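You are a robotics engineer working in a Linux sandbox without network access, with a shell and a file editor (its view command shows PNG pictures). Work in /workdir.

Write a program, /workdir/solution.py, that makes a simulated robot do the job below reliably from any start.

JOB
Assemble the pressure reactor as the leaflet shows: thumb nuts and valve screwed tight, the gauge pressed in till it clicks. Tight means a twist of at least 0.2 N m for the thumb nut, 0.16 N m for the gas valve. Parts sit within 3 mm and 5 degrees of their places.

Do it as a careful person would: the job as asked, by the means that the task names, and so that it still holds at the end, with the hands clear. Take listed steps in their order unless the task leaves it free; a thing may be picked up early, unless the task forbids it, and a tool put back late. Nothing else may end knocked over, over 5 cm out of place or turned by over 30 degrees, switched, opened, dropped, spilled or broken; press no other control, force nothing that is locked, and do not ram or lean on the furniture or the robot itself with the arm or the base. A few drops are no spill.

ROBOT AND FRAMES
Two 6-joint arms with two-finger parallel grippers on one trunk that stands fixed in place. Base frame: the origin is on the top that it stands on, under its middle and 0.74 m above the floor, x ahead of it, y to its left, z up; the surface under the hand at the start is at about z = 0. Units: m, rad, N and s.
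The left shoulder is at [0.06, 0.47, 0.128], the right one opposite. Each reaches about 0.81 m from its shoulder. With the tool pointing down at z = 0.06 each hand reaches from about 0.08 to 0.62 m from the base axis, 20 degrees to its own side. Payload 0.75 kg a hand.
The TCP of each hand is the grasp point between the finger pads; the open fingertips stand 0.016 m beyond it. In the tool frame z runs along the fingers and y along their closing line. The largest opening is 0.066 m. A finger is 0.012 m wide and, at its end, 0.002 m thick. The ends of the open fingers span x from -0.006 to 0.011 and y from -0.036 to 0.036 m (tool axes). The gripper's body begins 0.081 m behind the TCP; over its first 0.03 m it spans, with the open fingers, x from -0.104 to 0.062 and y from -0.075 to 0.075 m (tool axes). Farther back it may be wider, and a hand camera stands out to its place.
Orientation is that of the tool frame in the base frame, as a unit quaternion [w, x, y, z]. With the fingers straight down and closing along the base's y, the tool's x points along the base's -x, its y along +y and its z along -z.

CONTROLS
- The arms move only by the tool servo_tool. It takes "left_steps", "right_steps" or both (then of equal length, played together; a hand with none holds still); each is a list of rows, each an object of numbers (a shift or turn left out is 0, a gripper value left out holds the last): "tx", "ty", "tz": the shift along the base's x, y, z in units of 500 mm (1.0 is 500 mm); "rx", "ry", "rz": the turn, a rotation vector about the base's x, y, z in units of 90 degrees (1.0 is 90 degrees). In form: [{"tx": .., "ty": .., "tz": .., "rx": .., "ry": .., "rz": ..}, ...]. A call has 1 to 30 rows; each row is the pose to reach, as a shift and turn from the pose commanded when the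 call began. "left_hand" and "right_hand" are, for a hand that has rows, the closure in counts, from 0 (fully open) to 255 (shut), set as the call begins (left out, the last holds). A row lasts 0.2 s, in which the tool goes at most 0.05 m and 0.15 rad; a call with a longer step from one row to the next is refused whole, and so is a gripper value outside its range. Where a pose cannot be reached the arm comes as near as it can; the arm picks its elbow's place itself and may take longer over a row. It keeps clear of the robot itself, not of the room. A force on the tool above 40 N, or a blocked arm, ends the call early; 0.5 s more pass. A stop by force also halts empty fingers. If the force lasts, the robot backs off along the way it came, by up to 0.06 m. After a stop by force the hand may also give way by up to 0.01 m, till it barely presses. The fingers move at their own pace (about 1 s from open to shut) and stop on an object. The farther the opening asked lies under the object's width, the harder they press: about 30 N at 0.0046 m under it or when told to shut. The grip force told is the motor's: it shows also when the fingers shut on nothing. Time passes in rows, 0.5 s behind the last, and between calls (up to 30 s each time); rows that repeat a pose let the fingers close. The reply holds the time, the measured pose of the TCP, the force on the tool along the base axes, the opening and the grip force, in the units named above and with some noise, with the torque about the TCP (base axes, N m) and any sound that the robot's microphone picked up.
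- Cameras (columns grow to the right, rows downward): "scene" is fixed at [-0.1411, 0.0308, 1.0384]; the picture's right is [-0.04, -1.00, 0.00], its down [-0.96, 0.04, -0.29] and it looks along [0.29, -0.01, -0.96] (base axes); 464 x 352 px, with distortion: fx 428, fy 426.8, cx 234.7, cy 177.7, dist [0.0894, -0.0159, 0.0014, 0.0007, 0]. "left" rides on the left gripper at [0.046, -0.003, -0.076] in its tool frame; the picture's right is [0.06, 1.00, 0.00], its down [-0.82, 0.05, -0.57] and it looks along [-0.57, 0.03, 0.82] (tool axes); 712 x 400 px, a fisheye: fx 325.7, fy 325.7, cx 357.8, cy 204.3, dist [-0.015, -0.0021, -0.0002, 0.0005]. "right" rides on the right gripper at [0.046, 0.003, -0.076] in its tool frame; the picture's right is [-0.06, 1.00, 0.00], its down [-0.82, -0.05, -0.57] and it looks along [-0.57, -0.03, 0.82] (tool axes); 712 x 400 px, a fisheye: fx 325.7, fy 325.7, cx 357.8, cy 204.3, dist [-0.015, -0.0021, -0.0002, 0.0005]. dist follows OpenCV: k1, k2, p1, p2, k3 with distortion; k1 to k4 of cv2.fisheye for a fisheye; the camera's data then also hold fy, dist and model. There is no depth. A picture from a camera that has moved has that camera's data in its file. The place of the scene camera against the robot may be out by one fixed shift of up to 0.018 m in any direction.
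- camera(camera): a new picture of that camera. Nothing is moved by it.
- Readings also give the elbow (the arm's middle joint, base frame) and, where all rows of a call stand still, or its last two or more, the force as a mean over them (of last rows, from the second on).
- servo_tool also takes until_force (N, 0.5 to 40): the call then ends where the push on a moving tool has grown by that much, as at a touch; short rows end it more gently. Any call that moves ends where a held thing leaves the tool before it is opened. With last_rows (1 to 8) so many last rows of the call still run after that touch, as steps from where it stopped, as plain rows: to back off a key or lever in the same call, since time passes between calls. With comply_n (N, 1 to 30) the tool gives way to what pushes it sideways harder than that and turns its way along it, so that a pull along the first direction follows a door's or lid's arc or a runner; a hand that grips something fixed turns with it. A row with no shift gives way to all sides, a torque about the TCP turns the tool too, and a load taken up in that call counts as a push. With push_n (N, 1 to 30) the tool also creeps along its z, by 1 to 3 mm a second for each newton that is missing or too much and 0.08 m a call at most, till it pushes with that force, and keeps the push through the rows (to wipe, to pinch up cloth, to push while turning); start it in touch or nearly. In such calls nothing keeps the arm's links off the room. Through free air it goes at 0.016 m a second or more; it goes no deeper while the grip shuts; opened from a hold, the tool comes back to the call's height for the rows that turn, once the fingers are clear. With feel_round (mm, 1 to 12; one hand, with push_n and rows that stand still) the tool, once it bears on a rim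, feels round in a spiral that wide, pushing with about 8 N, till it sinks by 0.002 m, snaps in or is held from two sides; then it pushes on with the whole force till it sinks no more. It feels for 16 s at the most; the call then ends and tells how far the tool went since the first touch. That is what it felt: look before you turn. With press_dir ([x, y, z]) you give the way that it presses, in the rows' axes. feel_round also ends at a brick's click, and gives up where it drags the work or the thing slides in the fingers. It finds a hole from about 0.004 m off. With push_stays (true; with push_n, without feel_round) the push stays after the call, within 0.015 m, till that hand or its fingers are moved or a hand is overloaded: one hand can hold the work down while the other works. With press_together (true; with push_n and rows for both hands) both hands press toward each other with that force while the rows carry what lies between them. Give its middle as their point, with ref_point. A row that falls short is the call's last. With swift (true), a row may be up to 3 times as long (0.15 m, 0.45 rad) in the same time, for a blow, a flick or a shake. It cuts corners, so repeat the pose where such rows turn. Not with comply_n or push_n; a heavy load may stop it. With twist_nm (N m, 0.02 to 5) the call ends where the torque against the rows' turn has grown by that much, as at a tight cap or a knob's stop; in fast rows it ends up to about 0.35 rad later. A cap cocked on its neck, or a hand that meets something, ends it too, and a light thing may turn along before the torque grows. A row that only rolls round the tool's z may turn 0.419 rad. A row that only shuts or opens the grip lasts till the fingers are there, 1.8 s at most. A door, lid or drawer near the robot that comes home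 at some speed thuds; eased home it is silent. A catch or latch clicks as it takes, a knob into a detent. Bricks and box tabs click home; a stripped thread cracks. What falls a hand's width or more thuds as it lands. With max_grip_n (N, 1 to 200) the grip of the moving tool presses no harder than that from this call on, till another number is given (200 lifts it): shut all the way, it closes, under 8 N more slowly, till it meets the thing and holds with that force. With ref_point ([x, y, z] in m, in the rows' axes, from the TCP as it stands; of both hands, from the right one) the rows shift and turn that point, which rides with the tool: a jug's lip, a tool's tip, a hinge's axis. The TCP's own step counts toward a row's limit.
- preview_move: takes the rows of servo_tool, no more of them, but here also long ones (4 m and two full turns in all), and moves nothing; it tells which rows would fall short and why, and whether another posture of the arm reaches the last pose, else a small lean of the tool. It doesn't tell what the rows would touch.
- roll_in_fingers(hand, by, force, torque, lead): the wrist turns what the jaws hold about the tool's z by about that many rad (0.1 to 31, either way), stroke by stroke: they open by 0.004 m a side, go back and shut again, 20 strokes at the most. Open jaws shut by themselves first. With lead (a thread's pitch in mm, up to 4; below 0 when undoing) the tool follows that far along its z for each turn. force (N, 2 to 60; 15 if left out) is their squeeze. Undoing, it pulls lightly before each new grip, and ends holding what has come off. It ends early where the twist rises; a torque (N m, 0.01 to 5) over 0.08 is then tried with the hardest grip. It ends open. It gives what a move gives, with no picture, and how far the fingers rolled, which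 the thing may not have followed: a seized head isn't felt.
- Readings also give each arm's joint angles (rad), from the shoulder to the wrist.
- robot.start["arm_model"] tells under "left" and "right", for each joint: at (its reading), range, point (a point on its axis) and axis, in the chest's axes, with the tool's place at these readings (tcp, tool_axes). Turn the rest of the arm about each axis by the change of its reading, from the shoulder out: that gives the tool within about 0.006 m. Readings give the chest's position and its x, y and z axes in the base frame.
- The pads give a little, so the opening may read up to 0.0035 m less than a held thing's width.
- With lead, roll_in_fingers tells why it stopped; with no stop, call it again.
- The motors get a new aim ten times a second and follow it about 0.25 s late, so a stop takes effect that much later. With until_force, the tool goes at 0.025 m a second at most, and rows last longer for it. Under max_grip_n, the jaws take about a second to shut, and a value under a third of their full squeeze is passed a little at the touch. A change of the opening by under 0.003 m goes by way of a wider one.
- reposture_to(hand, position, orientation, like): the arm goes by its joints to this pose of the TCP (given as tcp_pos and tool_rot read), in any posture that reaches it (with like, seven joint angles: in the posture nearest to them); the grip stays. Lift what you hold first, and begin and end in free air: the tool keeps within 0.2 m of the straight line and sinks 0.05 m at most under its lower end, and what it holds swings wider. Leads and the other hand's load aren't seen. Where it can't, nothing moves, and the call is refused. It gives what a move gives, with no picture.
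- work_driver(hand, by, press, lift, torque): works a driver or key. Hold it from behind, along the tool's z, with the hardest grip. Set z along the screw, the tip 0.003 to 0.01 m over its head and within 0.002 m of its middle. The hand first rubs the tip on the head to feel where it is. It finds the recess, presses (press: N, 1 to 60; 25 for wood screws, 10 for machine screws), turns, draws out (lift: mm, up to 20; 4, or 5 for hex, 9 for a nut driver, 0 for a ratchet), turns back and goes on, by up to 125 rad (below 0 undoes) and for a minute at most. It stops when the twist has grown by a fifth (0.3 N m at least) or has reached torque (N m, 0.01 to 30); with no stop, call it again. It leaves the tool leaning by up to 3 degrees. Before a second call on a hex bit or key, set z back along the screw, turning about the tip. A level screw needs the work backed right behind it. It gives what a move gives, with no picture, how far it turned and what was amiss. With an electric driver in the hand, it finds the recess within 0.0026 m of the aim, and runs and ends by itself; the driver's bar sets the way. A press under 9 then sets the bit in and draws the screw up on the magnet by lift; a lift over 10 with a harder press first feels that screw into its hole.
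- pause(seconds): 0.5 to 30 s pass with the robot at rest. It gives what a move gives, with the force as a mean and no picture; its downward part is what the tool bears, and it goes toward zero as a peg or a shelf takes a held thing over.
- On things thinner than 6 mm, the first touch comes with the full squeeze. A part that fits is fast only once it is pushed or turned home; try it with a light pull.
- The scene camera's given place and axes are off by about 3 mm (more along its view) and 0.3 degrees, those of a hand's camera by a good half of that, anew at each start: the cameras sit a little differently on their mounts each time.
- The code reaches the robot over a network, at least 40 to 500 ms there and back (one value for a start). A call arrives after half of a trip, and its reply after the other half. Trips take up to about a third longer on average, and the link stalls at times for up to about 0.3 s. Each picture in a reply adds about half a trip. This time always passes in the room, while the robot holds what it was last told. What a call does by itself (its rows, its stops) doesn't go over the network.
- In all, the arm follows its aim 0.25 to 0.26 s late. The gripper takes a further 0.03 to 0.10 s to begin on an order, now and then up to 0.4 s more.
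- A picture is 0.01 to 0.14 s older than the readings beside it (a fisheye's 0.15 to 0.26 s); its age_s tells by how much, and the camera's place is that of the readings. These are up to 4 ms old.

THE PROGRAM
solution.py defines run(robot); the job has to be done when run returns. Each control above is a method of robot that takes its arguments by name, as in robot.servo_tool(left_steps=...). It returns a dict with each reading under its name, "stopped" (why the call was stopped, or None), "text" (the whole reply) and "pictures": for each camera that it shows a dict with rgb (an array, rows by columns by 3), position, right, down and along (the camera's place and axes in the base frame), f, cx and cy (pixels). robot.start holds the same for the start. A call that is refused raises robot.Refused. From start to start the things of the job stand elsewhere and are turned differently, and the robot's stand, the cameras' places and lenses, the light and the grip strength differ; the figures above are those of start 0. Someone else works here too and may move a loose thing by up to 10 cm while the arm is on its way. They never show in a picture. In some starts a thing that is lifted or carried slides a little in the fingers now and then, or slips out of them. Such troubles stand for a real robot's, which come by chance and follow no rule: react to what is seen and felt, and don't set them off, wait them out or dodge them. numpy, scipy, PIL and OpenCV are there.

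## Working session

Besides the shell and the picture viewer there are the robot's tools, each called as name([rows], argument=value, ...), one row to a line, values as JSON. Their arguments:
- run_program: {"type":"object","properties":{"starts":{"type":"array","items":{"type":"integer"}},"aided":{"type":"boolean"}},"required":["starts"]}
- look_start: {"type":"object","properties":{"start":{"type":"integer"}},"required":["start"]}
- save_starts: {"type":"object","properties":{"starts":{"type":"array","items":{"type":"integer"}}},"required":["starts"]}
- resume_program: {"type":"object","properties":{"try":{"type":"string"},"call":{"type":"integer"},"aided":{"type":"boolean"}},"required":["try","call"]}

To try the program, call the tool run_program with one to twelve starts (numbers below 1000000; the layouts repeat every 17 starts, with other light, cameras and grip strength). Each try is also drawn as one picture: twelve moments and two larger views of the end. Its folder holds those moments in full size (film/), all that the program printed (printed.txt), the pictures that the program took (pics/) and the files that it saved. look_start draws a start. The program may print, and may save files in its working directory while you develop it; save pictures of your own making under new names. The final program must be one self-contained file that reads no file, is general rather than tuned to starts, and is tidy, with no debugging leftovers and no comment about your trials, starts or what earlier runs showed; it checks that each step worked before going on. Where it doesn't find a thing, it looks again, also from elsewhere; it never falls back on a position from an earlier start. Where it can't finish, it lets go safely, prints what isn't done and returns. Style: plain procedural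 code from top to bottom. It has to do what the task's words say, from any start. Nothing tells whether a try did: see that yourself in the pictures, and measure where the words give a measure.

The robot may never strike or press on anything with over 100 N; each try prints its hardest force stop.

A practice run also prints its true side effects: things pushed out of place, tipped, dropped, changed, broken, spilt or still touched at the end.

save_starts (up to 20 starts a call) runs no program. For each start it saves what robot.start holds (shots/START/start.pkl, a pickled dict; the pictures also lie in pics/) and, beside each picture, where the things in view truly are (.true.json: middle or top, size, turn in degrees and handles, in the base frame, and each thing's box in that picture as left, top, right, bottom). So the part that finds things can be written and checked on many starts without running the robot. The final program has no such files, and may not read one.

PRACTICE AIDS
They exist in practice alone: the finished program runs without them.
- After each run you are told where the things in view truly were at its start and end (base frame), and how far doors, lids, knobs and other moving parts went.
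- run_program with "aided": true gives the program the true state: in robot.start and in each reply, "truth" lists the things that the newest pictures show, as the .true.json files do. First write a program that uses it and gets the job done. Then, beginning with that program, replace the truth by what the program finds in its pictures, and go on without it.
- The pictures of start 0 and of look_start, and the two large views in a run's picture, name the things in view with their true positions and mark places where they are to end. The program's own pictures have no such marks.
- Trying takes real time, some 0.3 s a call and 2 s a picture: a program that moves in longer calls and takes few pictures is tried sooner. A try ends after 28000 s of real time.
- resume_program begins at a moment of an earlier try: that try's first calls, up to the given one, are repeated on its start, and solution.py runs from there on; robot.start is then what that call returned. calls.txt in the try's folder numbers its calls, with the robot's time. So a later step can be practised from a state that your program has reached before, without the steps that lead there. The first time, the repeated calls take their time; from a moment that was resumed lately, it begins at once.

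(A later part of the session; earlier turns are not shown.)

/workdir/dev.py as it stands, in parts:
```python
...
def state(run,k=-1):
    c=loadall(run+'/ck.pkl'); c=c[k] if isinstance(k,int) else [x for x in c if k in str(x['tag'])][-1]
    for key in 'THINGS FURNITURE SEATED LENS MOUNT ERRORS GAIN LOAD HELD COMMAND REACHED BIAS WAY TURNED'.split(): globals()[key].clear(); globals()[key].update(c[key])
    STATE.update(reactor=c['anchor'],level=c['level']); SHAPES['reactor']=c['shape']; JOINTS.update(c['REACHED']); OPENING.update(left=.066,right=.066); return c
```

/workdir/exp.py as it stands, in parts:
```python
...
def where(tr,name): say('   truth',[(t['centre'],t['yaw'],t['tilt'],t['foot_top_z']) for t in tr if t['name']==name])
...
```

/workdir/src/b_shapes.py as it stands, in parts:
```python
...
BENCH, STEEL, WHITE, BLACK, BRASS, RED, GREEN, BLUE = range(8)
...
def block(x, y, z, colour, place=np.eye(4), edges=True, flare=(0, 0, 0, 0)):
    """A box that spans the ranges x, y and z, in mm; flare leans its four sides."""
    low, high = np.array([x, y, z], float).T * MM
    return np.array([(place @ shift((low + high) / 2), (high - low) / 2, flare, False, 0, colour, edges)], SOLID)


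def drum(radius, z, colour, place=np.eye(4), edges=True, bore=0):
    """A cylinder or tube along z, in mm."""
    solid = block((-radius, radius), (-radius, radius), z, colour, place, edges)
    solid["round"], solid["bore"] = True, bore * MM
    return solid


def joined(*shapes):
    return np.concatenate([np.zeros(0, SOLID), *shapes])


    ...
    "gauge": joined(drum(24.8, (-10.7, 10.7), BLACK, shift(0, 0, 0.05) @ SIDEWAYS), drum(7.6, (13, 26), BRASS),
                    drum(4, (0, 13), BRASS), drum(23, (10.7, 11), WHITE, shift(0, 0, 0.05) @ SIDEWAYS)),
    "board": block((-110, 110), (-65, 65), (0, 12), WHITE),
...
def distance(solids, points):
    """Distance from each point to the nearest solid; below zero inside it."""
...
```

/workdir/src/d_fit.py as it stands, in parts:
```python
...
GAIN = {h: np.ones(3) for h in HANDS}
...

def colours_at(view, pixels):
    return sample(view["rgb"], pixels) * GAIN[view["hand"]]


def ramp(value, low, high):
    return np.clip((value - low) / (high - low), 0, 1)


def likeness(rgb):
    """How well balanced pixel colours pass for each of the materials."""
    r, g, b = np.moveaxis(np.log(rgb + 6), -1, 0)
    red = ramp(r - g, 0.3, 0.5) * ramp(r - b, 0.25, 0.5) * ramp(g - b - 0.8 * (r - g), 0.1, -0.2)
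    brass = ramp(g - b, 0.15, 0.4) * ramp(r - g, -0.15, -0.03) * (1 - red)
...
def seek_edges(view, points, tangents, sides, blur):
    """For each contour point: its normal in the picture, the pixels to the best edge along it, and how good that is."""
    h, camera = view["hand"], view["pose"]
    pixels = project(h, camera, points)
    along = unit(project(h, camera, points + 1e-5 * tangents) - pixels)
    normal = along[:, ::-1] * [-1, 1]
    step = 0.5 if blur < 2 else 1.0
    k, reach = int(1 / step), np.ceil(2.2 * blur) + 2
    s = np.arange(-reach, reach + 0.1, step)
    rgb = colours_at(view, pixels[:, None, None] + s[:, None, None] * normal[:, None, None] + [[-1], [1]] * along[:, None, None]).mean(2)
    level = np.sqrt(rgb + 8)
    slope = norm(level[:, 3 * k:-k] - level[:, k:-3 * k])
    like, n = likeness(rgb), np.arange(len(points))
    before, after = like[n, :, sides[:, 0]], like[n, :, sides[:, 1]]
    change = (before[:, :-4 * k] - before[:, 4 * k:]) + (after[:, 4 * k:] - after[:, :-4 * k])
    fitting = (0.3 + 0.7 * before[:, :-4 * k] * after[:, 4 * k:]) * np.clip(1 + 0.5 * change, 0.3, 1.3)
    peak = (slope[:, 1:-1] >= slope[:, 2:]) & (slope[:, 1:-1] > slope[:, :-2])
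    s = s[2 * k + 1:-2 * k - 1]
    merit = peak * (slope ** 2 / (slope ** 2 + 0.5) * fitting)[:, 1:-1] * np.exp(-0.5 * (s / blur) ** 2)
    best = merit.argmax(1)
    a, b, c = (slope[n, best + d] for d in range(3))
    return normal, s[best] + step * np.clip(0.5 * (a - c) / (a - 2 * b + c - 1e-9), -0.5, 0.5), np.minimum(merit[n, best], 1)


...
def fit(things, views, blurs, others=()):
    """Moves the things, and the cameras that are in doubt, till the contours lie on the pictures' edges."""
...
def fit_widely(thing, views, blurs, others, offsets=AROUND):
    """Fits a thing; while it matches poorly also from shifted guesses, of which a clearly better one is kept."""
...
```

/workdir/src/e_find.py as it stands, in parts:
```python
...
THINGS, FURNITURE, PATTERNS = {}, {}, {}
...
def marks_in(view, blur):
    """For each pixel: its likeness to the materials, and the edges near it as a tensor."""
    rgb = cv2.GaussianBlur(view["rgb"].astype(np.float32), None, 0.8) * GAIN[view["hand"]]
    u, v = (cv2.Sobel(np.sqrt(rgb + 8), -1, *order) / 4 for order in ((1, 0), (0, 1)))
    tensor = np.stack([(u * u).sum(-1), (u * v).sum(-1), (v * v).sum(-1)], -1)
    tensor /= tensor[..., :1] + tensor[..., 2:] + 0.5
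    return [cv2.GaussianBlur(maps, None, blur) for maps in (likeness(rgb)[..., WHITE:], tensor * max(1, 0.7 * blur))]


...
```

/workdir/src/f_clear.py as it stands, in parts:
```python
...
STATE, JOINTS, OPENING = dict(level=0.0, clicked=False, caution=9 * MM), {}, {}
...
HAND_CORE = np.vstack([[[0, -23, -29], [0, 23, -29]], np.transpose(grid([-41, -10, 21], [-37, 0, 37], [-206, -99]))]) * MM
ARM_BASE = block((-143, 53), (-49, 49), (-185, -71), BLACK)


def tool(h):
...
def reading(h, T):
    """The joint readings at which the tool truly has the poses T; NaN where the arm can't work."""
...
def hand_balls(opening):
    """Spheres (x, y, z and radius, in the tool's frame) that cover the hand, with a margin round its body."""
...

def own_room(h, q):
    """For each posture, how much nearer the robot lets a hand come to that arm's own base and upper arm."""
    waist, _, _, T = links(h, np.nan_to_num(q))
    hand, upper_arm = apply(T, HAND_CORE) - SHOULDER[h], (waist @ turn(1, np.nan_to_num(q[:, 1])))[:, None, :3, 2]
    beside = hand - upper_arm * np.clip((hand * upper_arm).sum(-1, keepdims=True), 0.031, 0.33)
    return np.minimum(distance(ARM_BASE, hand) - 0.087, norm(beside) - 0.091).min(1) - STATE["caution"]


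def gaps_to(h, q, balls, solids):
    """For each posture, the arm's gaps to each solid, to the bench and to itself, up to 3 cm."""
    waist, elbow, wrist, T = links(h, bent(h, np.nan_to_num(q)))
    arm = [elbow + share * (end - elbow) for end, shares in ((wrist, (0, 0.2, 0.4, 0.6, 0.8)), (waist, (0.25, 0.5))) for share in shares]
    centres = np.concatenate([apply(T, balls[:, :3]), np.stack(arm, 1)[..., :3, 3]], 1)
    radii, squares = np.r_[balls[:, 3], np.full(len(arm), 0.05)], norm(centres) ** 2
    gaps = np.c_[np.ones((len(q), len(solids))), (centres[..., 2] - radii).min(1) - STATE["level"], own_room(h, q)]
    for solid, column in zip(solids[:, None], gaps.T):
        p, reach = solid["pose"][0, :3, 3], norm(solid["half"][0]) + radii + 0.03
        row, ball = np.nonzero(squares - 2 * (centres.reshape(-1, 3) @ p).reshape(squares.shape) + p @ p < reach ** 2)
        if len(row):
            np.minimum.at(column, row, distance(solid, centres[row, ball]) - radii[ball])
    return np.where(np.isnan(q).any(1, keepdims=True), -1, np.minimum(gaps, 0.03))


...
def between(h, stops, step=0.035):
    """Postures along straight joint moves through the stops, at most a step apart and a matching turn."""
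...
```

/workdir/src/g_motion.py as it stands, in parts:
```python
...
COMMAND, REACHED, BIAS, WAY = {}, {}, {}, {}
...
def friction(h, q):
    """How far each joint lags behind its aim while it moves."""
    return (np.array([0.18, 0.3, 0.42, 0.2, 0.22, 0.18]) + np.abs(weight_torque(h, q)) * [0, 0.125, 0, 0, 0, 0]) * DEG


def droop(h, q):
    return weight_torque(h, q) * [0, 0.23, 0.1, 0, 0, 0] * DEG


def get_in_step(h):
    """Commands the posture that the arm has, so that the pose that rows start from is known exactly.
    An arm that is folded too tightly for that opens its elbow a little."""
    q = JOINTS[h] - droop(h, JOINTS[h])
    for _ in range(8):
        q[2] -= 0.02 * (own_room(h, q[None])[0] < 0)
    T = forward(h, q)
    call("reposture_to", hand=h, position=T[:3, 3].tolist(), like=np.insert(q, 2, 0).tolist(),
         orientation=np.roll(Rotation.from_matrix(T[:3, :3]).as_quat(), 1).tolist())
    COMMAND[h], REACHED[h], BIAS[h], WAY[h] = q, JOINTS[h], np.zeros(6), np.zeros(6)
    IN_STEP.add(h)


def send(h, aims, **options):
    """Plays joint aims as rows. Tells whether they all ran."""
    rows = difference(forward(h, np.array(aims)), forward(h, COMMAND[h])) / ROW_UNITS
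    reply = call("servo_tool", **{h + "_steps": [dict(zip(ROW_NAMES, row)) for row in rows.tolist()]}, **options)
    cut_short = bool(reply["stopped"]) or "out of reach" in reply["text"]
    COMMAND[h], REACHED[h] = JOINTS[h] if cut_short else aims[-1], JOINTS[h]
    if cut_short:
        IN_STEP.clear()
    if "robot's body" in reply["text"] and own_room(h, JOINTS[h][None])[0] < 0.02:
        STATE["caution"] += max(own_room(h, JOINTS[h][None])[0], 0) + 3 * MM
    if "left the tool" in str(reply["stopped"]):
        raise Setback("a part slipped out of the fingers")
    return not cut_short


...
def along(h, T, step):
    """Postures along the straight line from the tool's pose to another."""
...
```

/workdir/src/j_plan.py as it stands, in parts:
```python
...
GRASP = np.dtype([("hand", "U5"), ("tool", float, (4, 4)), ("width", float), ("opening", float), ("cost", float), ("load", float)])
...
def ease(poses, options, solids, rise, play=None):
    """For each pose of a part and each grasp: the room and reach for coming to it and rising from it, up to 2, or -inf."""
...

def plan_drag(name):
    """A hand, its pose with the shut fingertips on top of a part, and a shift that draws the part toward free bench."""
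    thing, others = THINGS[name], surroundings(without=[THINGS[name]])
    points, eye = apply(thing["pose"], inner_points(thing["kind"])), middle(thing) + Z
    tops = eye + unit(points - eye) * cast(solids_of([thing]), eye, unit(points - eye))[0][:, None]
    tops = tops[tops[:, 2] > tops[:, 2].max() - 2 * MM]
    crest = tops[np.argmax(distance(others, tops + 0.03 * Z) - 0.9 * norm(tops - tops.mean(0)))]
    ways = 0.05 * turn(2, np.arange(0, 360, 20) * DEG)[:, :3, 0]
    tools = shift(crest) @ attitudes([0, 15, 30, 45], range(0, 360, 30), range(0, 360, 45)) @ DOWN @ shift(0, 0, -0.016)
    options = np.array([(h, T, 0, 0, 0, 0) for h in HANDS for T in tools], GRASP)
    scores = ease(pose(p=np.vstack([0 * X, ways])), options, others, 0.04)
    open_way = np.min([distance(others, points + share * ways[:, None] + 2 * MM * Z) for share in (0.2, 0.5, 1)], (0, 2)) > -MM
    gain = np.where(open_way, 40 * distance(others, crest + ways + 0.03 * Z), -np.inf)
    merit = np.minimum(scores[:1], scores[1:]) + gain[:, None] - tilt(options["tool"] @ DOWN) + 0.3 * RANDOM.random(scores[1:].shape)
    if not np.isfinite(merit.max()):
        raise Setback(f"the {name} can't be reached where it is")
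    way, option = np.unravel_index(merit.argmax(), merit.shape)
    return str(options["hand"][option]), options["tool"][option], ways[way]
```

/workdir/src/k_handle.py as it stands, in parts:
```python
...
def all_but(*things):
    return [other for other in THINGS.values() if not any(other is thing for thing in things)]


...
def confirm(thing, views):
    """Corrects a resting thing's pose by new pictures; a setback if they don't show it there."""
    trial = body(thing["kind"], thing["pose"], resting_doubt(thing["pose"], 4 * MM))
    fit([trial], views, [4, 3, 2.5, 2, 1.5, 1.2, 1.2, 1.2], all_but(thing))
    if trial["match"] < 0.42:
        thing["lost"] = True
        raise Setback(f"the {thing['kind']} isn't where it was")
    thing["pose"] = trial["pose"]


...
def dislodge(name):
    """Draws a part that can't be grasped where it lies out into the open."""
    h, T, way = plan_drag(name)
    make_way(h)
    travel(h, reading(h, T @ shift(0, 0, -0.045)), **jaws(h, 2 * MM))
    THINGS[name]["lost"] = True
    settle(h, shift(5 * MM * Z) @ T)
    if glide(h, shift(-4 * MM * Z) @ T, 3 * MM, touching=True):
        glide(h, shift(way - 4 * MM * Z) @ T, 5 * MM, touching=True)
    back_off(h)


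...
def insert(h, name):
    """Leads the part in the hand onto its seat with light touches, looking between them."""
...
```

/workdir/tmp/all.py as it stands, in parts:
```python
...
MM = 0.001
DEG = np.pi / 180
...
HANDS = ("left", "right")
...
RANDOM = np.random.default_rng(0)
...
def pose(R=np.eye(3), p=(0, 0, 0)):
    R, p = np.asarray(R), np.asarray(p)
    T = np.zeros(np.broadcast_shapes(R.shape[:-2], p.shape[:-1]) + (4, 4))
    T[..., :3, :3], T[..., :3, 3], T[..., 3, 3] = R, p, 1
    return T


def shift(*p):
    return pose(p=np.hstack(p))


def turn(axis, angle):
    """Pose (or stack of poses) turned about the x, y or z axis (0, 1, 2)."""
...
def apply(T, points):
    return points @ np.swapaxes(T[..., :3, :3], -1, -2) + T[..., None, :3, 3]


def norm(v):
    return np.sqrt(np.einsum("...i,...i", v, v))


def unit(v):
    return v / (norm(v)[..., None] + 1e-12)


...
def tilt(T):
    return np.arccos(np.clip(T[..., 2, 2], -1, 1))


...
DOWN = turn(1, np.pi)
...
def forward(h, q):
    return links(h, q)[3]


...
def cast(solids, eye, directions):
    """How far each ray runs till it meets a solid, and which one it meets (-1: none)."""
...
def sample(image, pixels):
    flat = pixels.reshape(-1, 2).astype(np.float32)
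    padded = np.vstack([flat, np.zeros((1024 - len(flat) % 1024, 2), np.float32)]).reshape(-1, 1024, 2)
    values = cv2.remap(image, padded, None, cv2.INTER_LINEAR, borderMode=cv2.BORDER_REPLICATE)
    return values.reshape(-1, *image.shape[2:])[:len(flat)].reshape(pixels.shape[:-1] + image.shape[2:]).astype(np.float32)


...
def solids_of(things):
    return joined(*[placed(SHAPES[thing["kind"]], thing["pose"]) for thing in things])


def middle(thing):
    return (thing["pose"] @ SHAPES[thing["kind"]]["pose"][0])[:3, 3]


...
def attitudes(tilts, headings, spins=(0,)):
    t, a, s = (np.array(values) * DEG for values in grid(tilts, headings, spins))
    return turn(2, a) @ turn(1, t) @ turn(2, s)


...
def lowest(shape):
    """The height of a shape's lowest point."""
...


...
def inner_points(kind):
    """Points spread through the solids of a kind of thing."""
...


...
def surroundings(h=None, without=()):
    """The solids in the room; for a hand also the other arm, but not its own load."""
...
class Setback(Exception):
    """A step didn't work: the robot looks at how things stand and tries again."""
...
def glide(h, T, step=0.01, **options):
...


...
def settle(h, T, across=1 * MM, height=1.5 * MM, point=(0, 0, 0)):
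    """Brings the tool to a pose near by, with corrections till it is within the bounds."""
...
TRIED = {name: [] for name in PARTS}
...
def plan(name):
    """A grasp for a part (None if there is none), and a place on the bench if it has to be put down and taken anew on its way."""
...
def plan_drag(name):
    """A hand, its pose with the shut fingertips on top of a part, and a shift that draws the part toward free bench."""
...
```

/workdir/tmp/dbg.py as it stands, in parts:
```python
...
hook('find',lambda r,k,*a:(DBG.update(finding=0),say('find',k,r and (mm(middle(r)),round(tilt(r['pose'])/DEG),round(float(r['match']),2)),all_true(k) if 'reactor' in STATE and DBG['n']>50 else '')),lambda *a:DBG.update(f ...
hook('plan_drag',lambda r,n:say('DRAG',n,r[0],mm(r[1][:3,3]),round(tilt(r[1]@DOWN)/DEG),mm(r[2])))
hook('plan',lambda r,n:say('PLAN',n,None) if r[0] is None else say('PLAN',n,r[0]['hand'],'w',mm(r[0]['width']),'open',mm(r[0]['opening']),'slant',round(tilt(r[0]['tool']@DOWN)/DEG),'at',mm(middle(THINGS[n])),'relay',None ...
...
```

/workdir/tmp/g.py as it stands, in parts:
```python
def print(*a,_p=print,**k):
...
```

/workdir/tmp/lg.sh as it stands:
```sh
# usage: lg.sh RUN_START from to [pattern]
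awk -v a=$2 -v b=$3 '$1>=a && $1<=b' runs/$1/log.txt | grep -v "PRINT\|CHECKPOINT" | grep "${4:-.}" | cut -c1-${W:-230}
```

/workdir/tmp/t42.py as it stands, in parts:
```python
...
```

```bash
cd /workdir && cat > tmp/ed.py <<'E'
def sub(f,a,b,n=1):
    f='/workdir/src/'+f; s=open(f).read(); assert s.count(a)==n,(f,a,s.count(a)); open(f,'w').write(s.replace(a,b))
E
python3 - <<'E'
exec(open('/workdir/tmp/ed.py').read())
sub('d_fit.py','''def colours_at(view, pixels):
    return sample(view["rgb"], pixels) * GAIN[view["hand"]]


def ramp(value, low, high):
    return np.clip((value - low) / (high - low), 0, 1)
''','''def ramp(value, low, high):
    return np.clip((value - low) / (high - low), 0, 1)


def balanced(h, rgb):
    """A camera's colours in neutral light; overexposed ones stay white."""
    return rgb * (GAIN[h] + ramp(rgb.min(-1, keepdims=True), 200, 235) * (GAIN[h].mean() - GAIN[h]))
''')
sub('d_fit.py','''    rgb = colours_at(view, pixels[:, None, None] + s[:, None, None] * normal[:, None, None] + [[-1], [1]] * along[:, None, None]).mean(2)
''','''    strips = pixels[:, None, None] + s[:, None, None] * normal[:, None, None] + [[-1], [1]] * along[:, None, None]
    rgb = balanced(h, sample(view["rgb"], strips).mean(2))
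''')
sub('e_find.py','''    rgb = cv2.GaussianBlur(view["rgb"].astype(np.float32), None, 0.8) * GAIN[view["hand"]]
''','''    rgb = balanced(view["hand"], cv2.GaussianBlur(view["rgb"].astype(np.float32), None, 0.8))
''')
sub('b_shapes.py','drum(23, (10.7, 11), WHITE','drum(22.6, (10.7, 11), WHITE')
sub('f_clear.py','''ARM_BASE = block((-143, 53), (-49, 49), (-185, -71), BLACK)
''','''ARM_BASE = block((-143, 53), (-49, 49), (-185, -71), BLACK)
TRUNK = joined(drum(50, (0, 48), BLACK), drum(30, (48, 110), BLACK))
''')
sub('f_clear.py','''def own_room(h, q):
    """For each posture, how much nearer the robot lets a hand come to that arm's own base and upper arm."""
''','''def own_room(h, q, balls):
    """For each posture, how much nearer the robot lets a hand come to its trunk and to that arm's base and upper arm."""
''')
sub('f_clear.py','''    return np.minimum(distance(ARM_BASE, hand) - 0.087, norm(beside) - 0.091).min(1) - STATE["caution"]
''','''    trunk = distance(TRUNK, apply(T, balls[:, :3])) - balls[:, 3]
    return np.hstack([trunk, distance(ARM_BASE, hand) - 0.087, norm(beside) - 0.091]).min(1) - STATE["caution"]
''')
sub('f_clear.py','own_room(h, q)]','own_room(h, q, balls)]')
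sub('g_motion.py','''def get_in_step(h):
    """Commands the posture that the arm has, so that the pose that rows start from is known exactly.
    An arm that is folded too tightly for that opens its elbow a little."""
    q = JOINTS[h] - droop(h, JOINTS[h])
    for _ in range(8):
        q[2] -= 0.02 * (own_room(h, q[None])[0] < 0)
    T = forward(h, q)
''','''def draw_away(h):
    """Moves a hand that is too near the robot's body a little farther from it."""
    q, balls = JOINTS[h], hand_balls(OPENING[h])
    steps = 0.01 * np.array([X, -X, -Y, -Z]) @ np.eye(3, 6)
    for _ in range(15):
        if own_room(h, q[None], balls)[0] < 3 * MM:
            q = q + steps[own_room(h, q + steps, balls).argmax()]
    if q is not JOINTS[h]:
        send(h, between(h, [COMMAND[h], q + np.sign(q - JOINTS[h]) * friction(h, q) - droop(h, q)])[1:])


def get_in_step(h):
    """Commands the posture that the arm has, so that the pose that rows start from is known exactly."""
    if h in COMMAND:
        draw_away(h)
    q = JOINTS[h] - droop(h, JOINTS[h])
    T = forward(h, q)
''')
sub('g_motion.py','''    if "robot's body" in reply["text"] and own_room(h, JOINTS[h][None])[0] < 0.02:
        STATE["caution"] += max(own_room(h, JOINTS[h][None])[0], 0) + 3 * MM
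''','''    if "robot's body" in reply["text"]:
        expected = own_room(h, JOINTS[h][None], hand_balls(OPENING[h]))[0]
        STATE["caution"] += (max(expected, 0) + 2 * MM) * (expected < 0.02)
''')
sub('k_handle.py','''    fit([trial], views, [4, 3, 2.5, 2, 1.5, 1.2, 1.2, 1.2], all_but(thing))
''','''    fit_widely(trial, views, [4, 3, 2.5, 2, 1.5, 1.2, 1.2, 1.2], all_but(thing))
''')
E
sed -i 's/c=project.*$//' tmp/t42.py; python3 tmp/t42.py 042_start170 196
cat > tmp/t43.py <<'E'
import sys; sys.path.insert(0,'/workdir')
from dev import *
c=state('042_start164','liner'); THINGS['lid']['pose']=shift(.078,.006,0)
for i in range(3):
    t0=time.process_time(); g,goal=plan('lid')
    if g is None: print(None, plan_drag('lid')); break
    T=THINGS['lid']['pose']@g['tool']; print(g['hand'],g['opening'],T[:3,:3].T.round(2).tolist(),goal is not None,own_room(g['hand'],reading(g['hand'],T)[None],hand_balls(g['opening'])),time.process_time()-t0); TRIED['lid'].append(T)
E
python3 tmp/t43.py
```

```text
196 128 solid 0 white bench 8 w 1.0 merit 1.00 off 0.49
196 128 solid 0 black bench 61 w 1.0 merit 0.36 off -0.18
196 128 solid 0 black white 19 w 1.0 merit 0.15 off 0.95
196 128 solid 1 bench brass 6 w 1.0 merit 0.88 off 1.51
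196 128 solid 1 black brass 6 w 1.0 merit 0.43 off 1.97
196 128 solid 1 brass bench 15 w 1.0 merit 0.48 off -0.73
196 128 solid 2 bench brass 7 w 1.0 merit 0.85 off -0.15
196 128 solid 2 brass bench 14 w 1.0 merit 0.78 off -1.42
196 128 solid 3 white bench 8 w 1.0 merit 0.66 off 1.95
196 128 solid 3 white black 64 w 1.0 merit 0.60 off 0.01
196 129 solid 0 bench black 13 w 1.0 merit 0.98 off 0.08
196 129 solid 0 black bench 84 w 1.0 merit 0.78 off -0.80
196 129 solid 0 black brass 6 w 1.0 merit 0.46 off -1.11
196 129 solid 1 brass bench 14 w 1.0 merit 0.92 off -0.75
196 129 solid 2 brass bench 12 w 1.0 merit 0.62 off -2.55
196 129 solid 3 white black 72 w 1.0 merit 0.76 off -0.63
None ('left', array([[-0.48, -0.87, -0.13,  0.08],
       [-0.84,  0.5 , -0.22,  0.02],
       [ 0.26,  0.  , -0.97,  0.03],
       [ 0.  ,  0.  ,  0.  ,  1.  ]]), array([0.01, 0.05, 0.  ]))
```

```bash
cd /workdir && W=200 sh tmp/lg.sh 041_start159 46 146 "DRAG\|settle\|glide" | head -50; grep -l DRAG runs/0[34]*/log.txt
```

```text
46 t96 c85 DRAG second nut right [ 174.7 -141.2   48.4] 15 [-47.   17.1   0. ]
49 t133 c85   settle right 2 [ 0.7 -0.1 -0.8] [ 0.1 -0.   0.1]  [0.4, 0.8, 1.4]
50 t134 c85   glide right [-0.   1.4  5.4]  [-1.8, -5.8, 19.1] 2.6 
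51 t137 c85   glide right [ 0.3 -0.1  0.1]  [-0.2, -3.3, -0.6] 3.0 
52 t139 c85   glide right [-1.8 -1.3 -2.3]  [0.7, -0.6, -2.5] 3.0 
60 t161 c96 DRAG second nut right [ 173.5 -139.1   47.9] 15 [-47.   17.1   0. ]
63 t179 c96   settle right 2 [ 0.4 -0.9 -0.7] [-0.2 -0.2 -0.3]  [-1.8, 0.0, 1.1]
64 t180 c96   glide right [1.9 1.2 3.5]  [-0.6, -0.8, 8.9] 2.0 
65 t183 c96   glide right [ 0.1  0.3 -0.8]  [-0.1, -3.5, -1.2] 2.0 
66 t185 c96   glide right [ 0.   0.7 -3. ]  [1.0, -0.8, -2.6] 2.0 
73 t204 c108 DRAG second nut right [ 168.9 -140.2   48. ] 15 [-47.   17.1   0. ]
78 t231 c108   settle right 3 [-0.2 -0.9 -0.9] [-0.5  0.1  0.1]  [0.0, 0.5, -1.1]
79 t232 c108   glide right [-0.2  1.   3.8]  [-1.0, -1.2, 9.7] 3.2 
80 t235 c108   glide right [-0.5 -0.6 -0.2]  [0.0, -2.3, 0.1] 3.3 
81 t237 c108   glide right [-0.4 -1.5 -1.6]  [-0.7, 0.4, -3.3] 3.3 
88 t255 c120 DRAG second nut right [ 160.5 -135.4   48. ] 15 [-47.   17.1   0. ]
91 t272 c120   settle right 2 [ 0.6  0.6 -0. ] [ 0.3  0.  -0.1]  [0.0, 1.4, 1.6]
92 t274 c120   glide right [-0.3  1.6  5.9]  [-1.7, -2.4, 21.0] 3.4 
93 t276 c120   glide right [-0.6 -1.5 -0.4]  [-0.2, -3.6, 0.2] 2.3 
94 t278 c120   glide right [-1.  -0.5 -3.1]  [-0.4, 0.3, -2.7] 2.3 
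101 t295 c132 DRAG second nut right [ 169.4 -136.    48.5] 15 [-47.   17.1   0. ]
103 t314 c133   settle right 1 [ 0.3  0.6 -0. ] [ 0.1  0.2 -0.3]  [0.4, 1.2, 1.8]
104 t315 c133   glide right [0.9 0.4 2.6]  [-0.9, -1.2, 9.4] 2.5 
105 t318 c133   glide right [-0.5 -1.   0.2]  [0.2, -3.9, 0.1] 2.7 
106 t320 c133   glide right [-0.1 -1.7 -0.8]  [0.8, -0.1, -2.4] 2.7 
114 t338 c145 DRAG second nut right [ 168.6 -136.9   47.6] 15 [-47.   17.1   0. ]
117 t358 c145   settle right 2 [0.3 0.5 0.2] [0.1 0.1 0.1]  [-0.9, 1.9, 1.2]
118 t360 c145   glide right [0.1 2.9 5.1]  [-0.8, -0.2, 18.0] 2.5 
119 t363 c145   glide right [-1.8 -1.3 -0.4]  [-1.0, -3.7, 0.1] 3.2 
120 t365 c145   glide right [-0.  -0.9 -2.5]  [0.4, 0.1, -2.0] 3.2 
127 t382 c156 DRAG second nut right [ 171.6 -138.9   48. ] 15 [-50.   0.   0.]
130 t402 c156   settle right 2 [0.1 0.6 0.2] [ 0.1 -0.2  0. ]  [-0.1, 0.0, 0.8]
131 t404 c156   glide right [1.4 1.3 3.1]  [-1.0, -0.4, 8.0] 2.5 
132 t407 c156   glide right [2.3 1.6 2.9]  [2.5, 2.4, 2.6] 2.3 
133 t409 c157   glide right [-0.6 -0.2 -2.6]  [0.1, -0.5, -2.8] 2.7 
140 t426 c167 DRAG second nut right [ 125.3 -136.7   48.5] 0 [-47.   17.1   0. ]
143 t442 c167   settle right 2 [-0.4 -0.2 -0.2] [-0.   0.   0.2]  [-0.2, 0.5, 2.2]
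144 t444 c168   glide right [-0.3  0.3  4.1]  [-0.2, -3.7, 19.4] 3.2 
145 t446 c168   glide right [4.8 2.1 4.5]  [4.4, -7.5, 12.9] 4.5 
146 t448 c168   glide right [-1.7  1.4 -1.3]  [0.5, 1.0, -2.8] 3.6 
runs/041_start159/log.txt
```

```bash
cd /workdir && python3 - <<'E'
exec(open('/workdir/tmp/ed.py').read())
s=open('src/j_plan.py').read(); i=s.index('def plan_drag')
s=s[:i]+'''def plan_shove(name):
    """How shut fingertips can move a part toward free bench, pushing it from behind or else pressed on its top:
    a hand, its first pose, how far it presses down from there, and its way."""
    thing, others = THINGS[name], surroundings(without=[THINGS[name]])
    shape, points, eye = solids_of([thing]), apply(thing["pose"], inner_points(thing["kind"])), middle(thing) + Z
    tops = eye + unit(points - eye) * cast(shape, eye, unit(points - eye))[0][:, None]
    tops = tops[tops[:, 2] > tops[:, 2].max() - 2 * MM]
    crest = tops[np.argmax(distance(others, tops + 0.03 * Z) - 0.9 * norm(tops - tops.mean(0)))]
    ways = np.tile(0.05 * turn(2, np.arange(0, 360, 20) * DEG)[:, :3, 0], (2, 1))
    on_top, foot = np.arange(len(ways)) < len(ways) / 2, np.r_[points.mean(0)[:2], lowest(shape) + 6 * MM]
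    behind = foot - unit(ways) * (((foot - points) @ unit(ways).T).max(0)[:, None] + 12 * MM)
    starts = np.where(on_top[:, None], crest + 5 * MM * Z, behind)
    ways *= np.where(on_top, 1, 1.25)[:, None]
    tools = attitudes([0, 15, 30, 45], range(0, 360, 45), range(0, 360, 45)) @ DOWN @ shift(0, 0, -0.016)
    options = np.array([(h, T, 0, 0, 0, 0) for h in HANDS for T in tools], GRASP)
    scores = np.minimum(ease(pose(p=starts), options, joined(others, shape), 0.04), ease(pose(p=starts + ways), options, others, 0.04))
    open_way = np.min([distance(others, points + share * ways[:, None] + 2 * MM * Z) for share in (0.2, 0.5, 1)], (0, 2)) > -MM
    gain = np.where(open_way, 40 * distance(others, crest + 0.05 * unit(ways) + 0.03 * Z) - on_top, -np.inf)
    merit = scores + gain[:, None] - tilt(tools @ DOWN)[np.arange(len(options)) % len(tools)] + 0.4 * RANDOM.random(scores.shape)
    if not np.isfinite(merit.max()):
        raise Setback(f"the {name} can't be reached where it is")
    way, option = np.unravel_index(merit.argmax(), merit.shape)
    return str(options["hand"][option]), shift(starts[way]) @ options["tool"][option], 8 * MM * on_top[way], ways[way]
'''
s=s.replace('tilt(tools @ DOWN)[np.arange(len(options)) % len(tools)]','tilt(options["tool"] @ DOWN)')
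open('src/j_plan.py','w').write(s)
sub('k_handle.py','''    """Draws a part that can't be grasped where it lies out into the open."""
    h, T, way = plan_drag(name)
''','''    """Moves a part that can't be grasped where it lies out into the open."""
    h, T, press, way = plan_shove(name)
''')
sub('k_handle.py','''    settle(h, shift(5 * MM * Z) @ T)
    if glide(h, shift(-4 * MM * Z) @ T, 3 * MM, touching=True):
        glide(h, shift(way - 4 * MM * Z) @ T, 5 * MM, touching=True)
''','''    settle(h, T)
    if glide(h, shift(-press * Z) @ T, 3 * MM, touching=True):
        glide(h, shift(way - press * Z) @ T, 5 * MM, touching=True)
''')
E
sed -i "s/hook('plan_drag',lambda r,n:say('DRAG',n,r\[0\],mm(r\[1\]\[:3,3\]),round(tilt(r\[1\]@DOWN)\/DEG),mm(r\[2\])))/hook('plan_shove',lambda r,n:say('DRAG',n,r[0],mm(r[1][:3,3]),round(tilt(r[1]@DOWN)\/DEG),mm(r[2]),mm(r[3])))/" tmp/dbg.py; grep -n "DRAG" tmp/dbg.py; sed -i 's/plan_drag/plan_shove/' tmp/t43.py tmp/t18.py; python3 tmp/t43.py; cat tmp/t18.py
```

```text
40:hook('plan_shove',lambda r,n:say('DRAG',n,r[0],mm(r[1][:3,3]),round(tilt(r[1]@DOWN)/DEG),mm(r[2]),mm(r[3])))
import sys; sys.path.insert(0,'/workdir')
from dev import *
NAT=dict(liner=[(0,0),(90,0),(90,0),(90,0)],lid=[(0,0),(0,0),(180,0)],gasket=[(0,0)],head=[(0,0)],nut=[(0,0),(180,0),(90,0),(77,0),(77,0)],valve=[(90,90),(90,180),(90,270),(0,0)],gauge=[(90,0),(90,180),(65,90),(65,270),(65,90)])
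rng=np.random.default_rng(int(sys.argv[1]))
def surface(t):
    S=solids_of([t]); return np.vstack([outline(S,middle(t)+e,.02)[0] for e in (.1*Z+.03*X,.1*Y+.01*Z,.1*X+.01*Z)])
for s in map(int,sys.argv[2:]):
    V=cal(s); a,b,STATE['level']=pickle.load(open('/workdir/tmp/w_%d.pkl'%s,'rb')); THINGS.update(a); FURNITURE.update(b); SEATED.clear(); SHAPES['reactor']=BARE_REACTOR
    for n in ('liner','lid','gasket','head',*NUTS,'valve','gauge'):
        t=THINGS.pop(n); k=kind_of(n); p0=middle(t)[:2]; p1=THINGS['reactor']['pose'][:2,3]; O=surroundings()
        for _ in range(300):
            tl,sp=NAT[k][rng.integers(len(NAT[k]))]; p=p0+(p1-p0)*rng.random()+rng.normal(0,.04,2)
            for z in (STATE['level'],.0125):
                t['pose']=shift(*p,z)@turn(2,rng.random()*6.283)@resting(k,attitudes([tl],[0],[sp])[0]); P=surface(t); g=distance(O,P).min()
                if g>0: break
            if g>0 and (z<.01 or distance(O,np.array([[*p,.009]]))[0]<0): break
        THINGS[n]=t; o=[]; st=pickle.dumps((THINGS,FURNITURE,SHAPES['reactor'],STATE['level'])); ok=False
        for it in range(4):
            try: g_,goal=plan(n)
            except Setback as e: o.append('**'); break
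            o.append('%s%d/%d'%(g_['hand'][0],g_['width']*1e3,tilt(g_['tool']@DOWN)/DEG)+('' if goal is None else '>%d'%round(tilt(goal)/DEG)))
            if goal is None: ok=True; break
            a_=round(tilt(goal)/DEG)
            if k=='lid' and a_==72: goal=shift(*goal[:2,3],STATE['level'])
            if k=='gauge' and a_ in(15,25): goal=shift(*middle(body(k,goal))[:2],STATE['level'])@turn(2,np.arctan2(goal[1,2],goal[0,2]))@resting(k,attitudes([90],[0],[180])[0])
            t['pose']=goal
        print('OK  ' if ok else 'FAIL',s,k,(tl,sp),(p*1e3).round(),'z%d gap %d'%(z*1e3,g*1e3),'react',(p1*1e3).round(),' '.join(o),flush=True)
        if not ok: open('/workdir/tmp/fail_%s_%d_%s.pkl'%(sys.argv[1],s,n.replace(' ','_')),'wb').write(st)
        set_seated(n,shift(0,0,HEIGHTS[k][2] if k!='nut' else .134)@turn(2,-90*DEG*(k=='valve')))Traceback (most recent call last):
  File "/workdir/tmp/t43.py", line 6, in <module>
    if g is None: print(None, plan_shove('lid')); break
                              ~~~~~~~~~~^^^^^^^
  File "/workdir/tmp/all.py", line 1483, in plan_shove
    raise Setback(f"the {name} can't be reached where it is")
dev.Setback: the lid can't be reached where it is
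```

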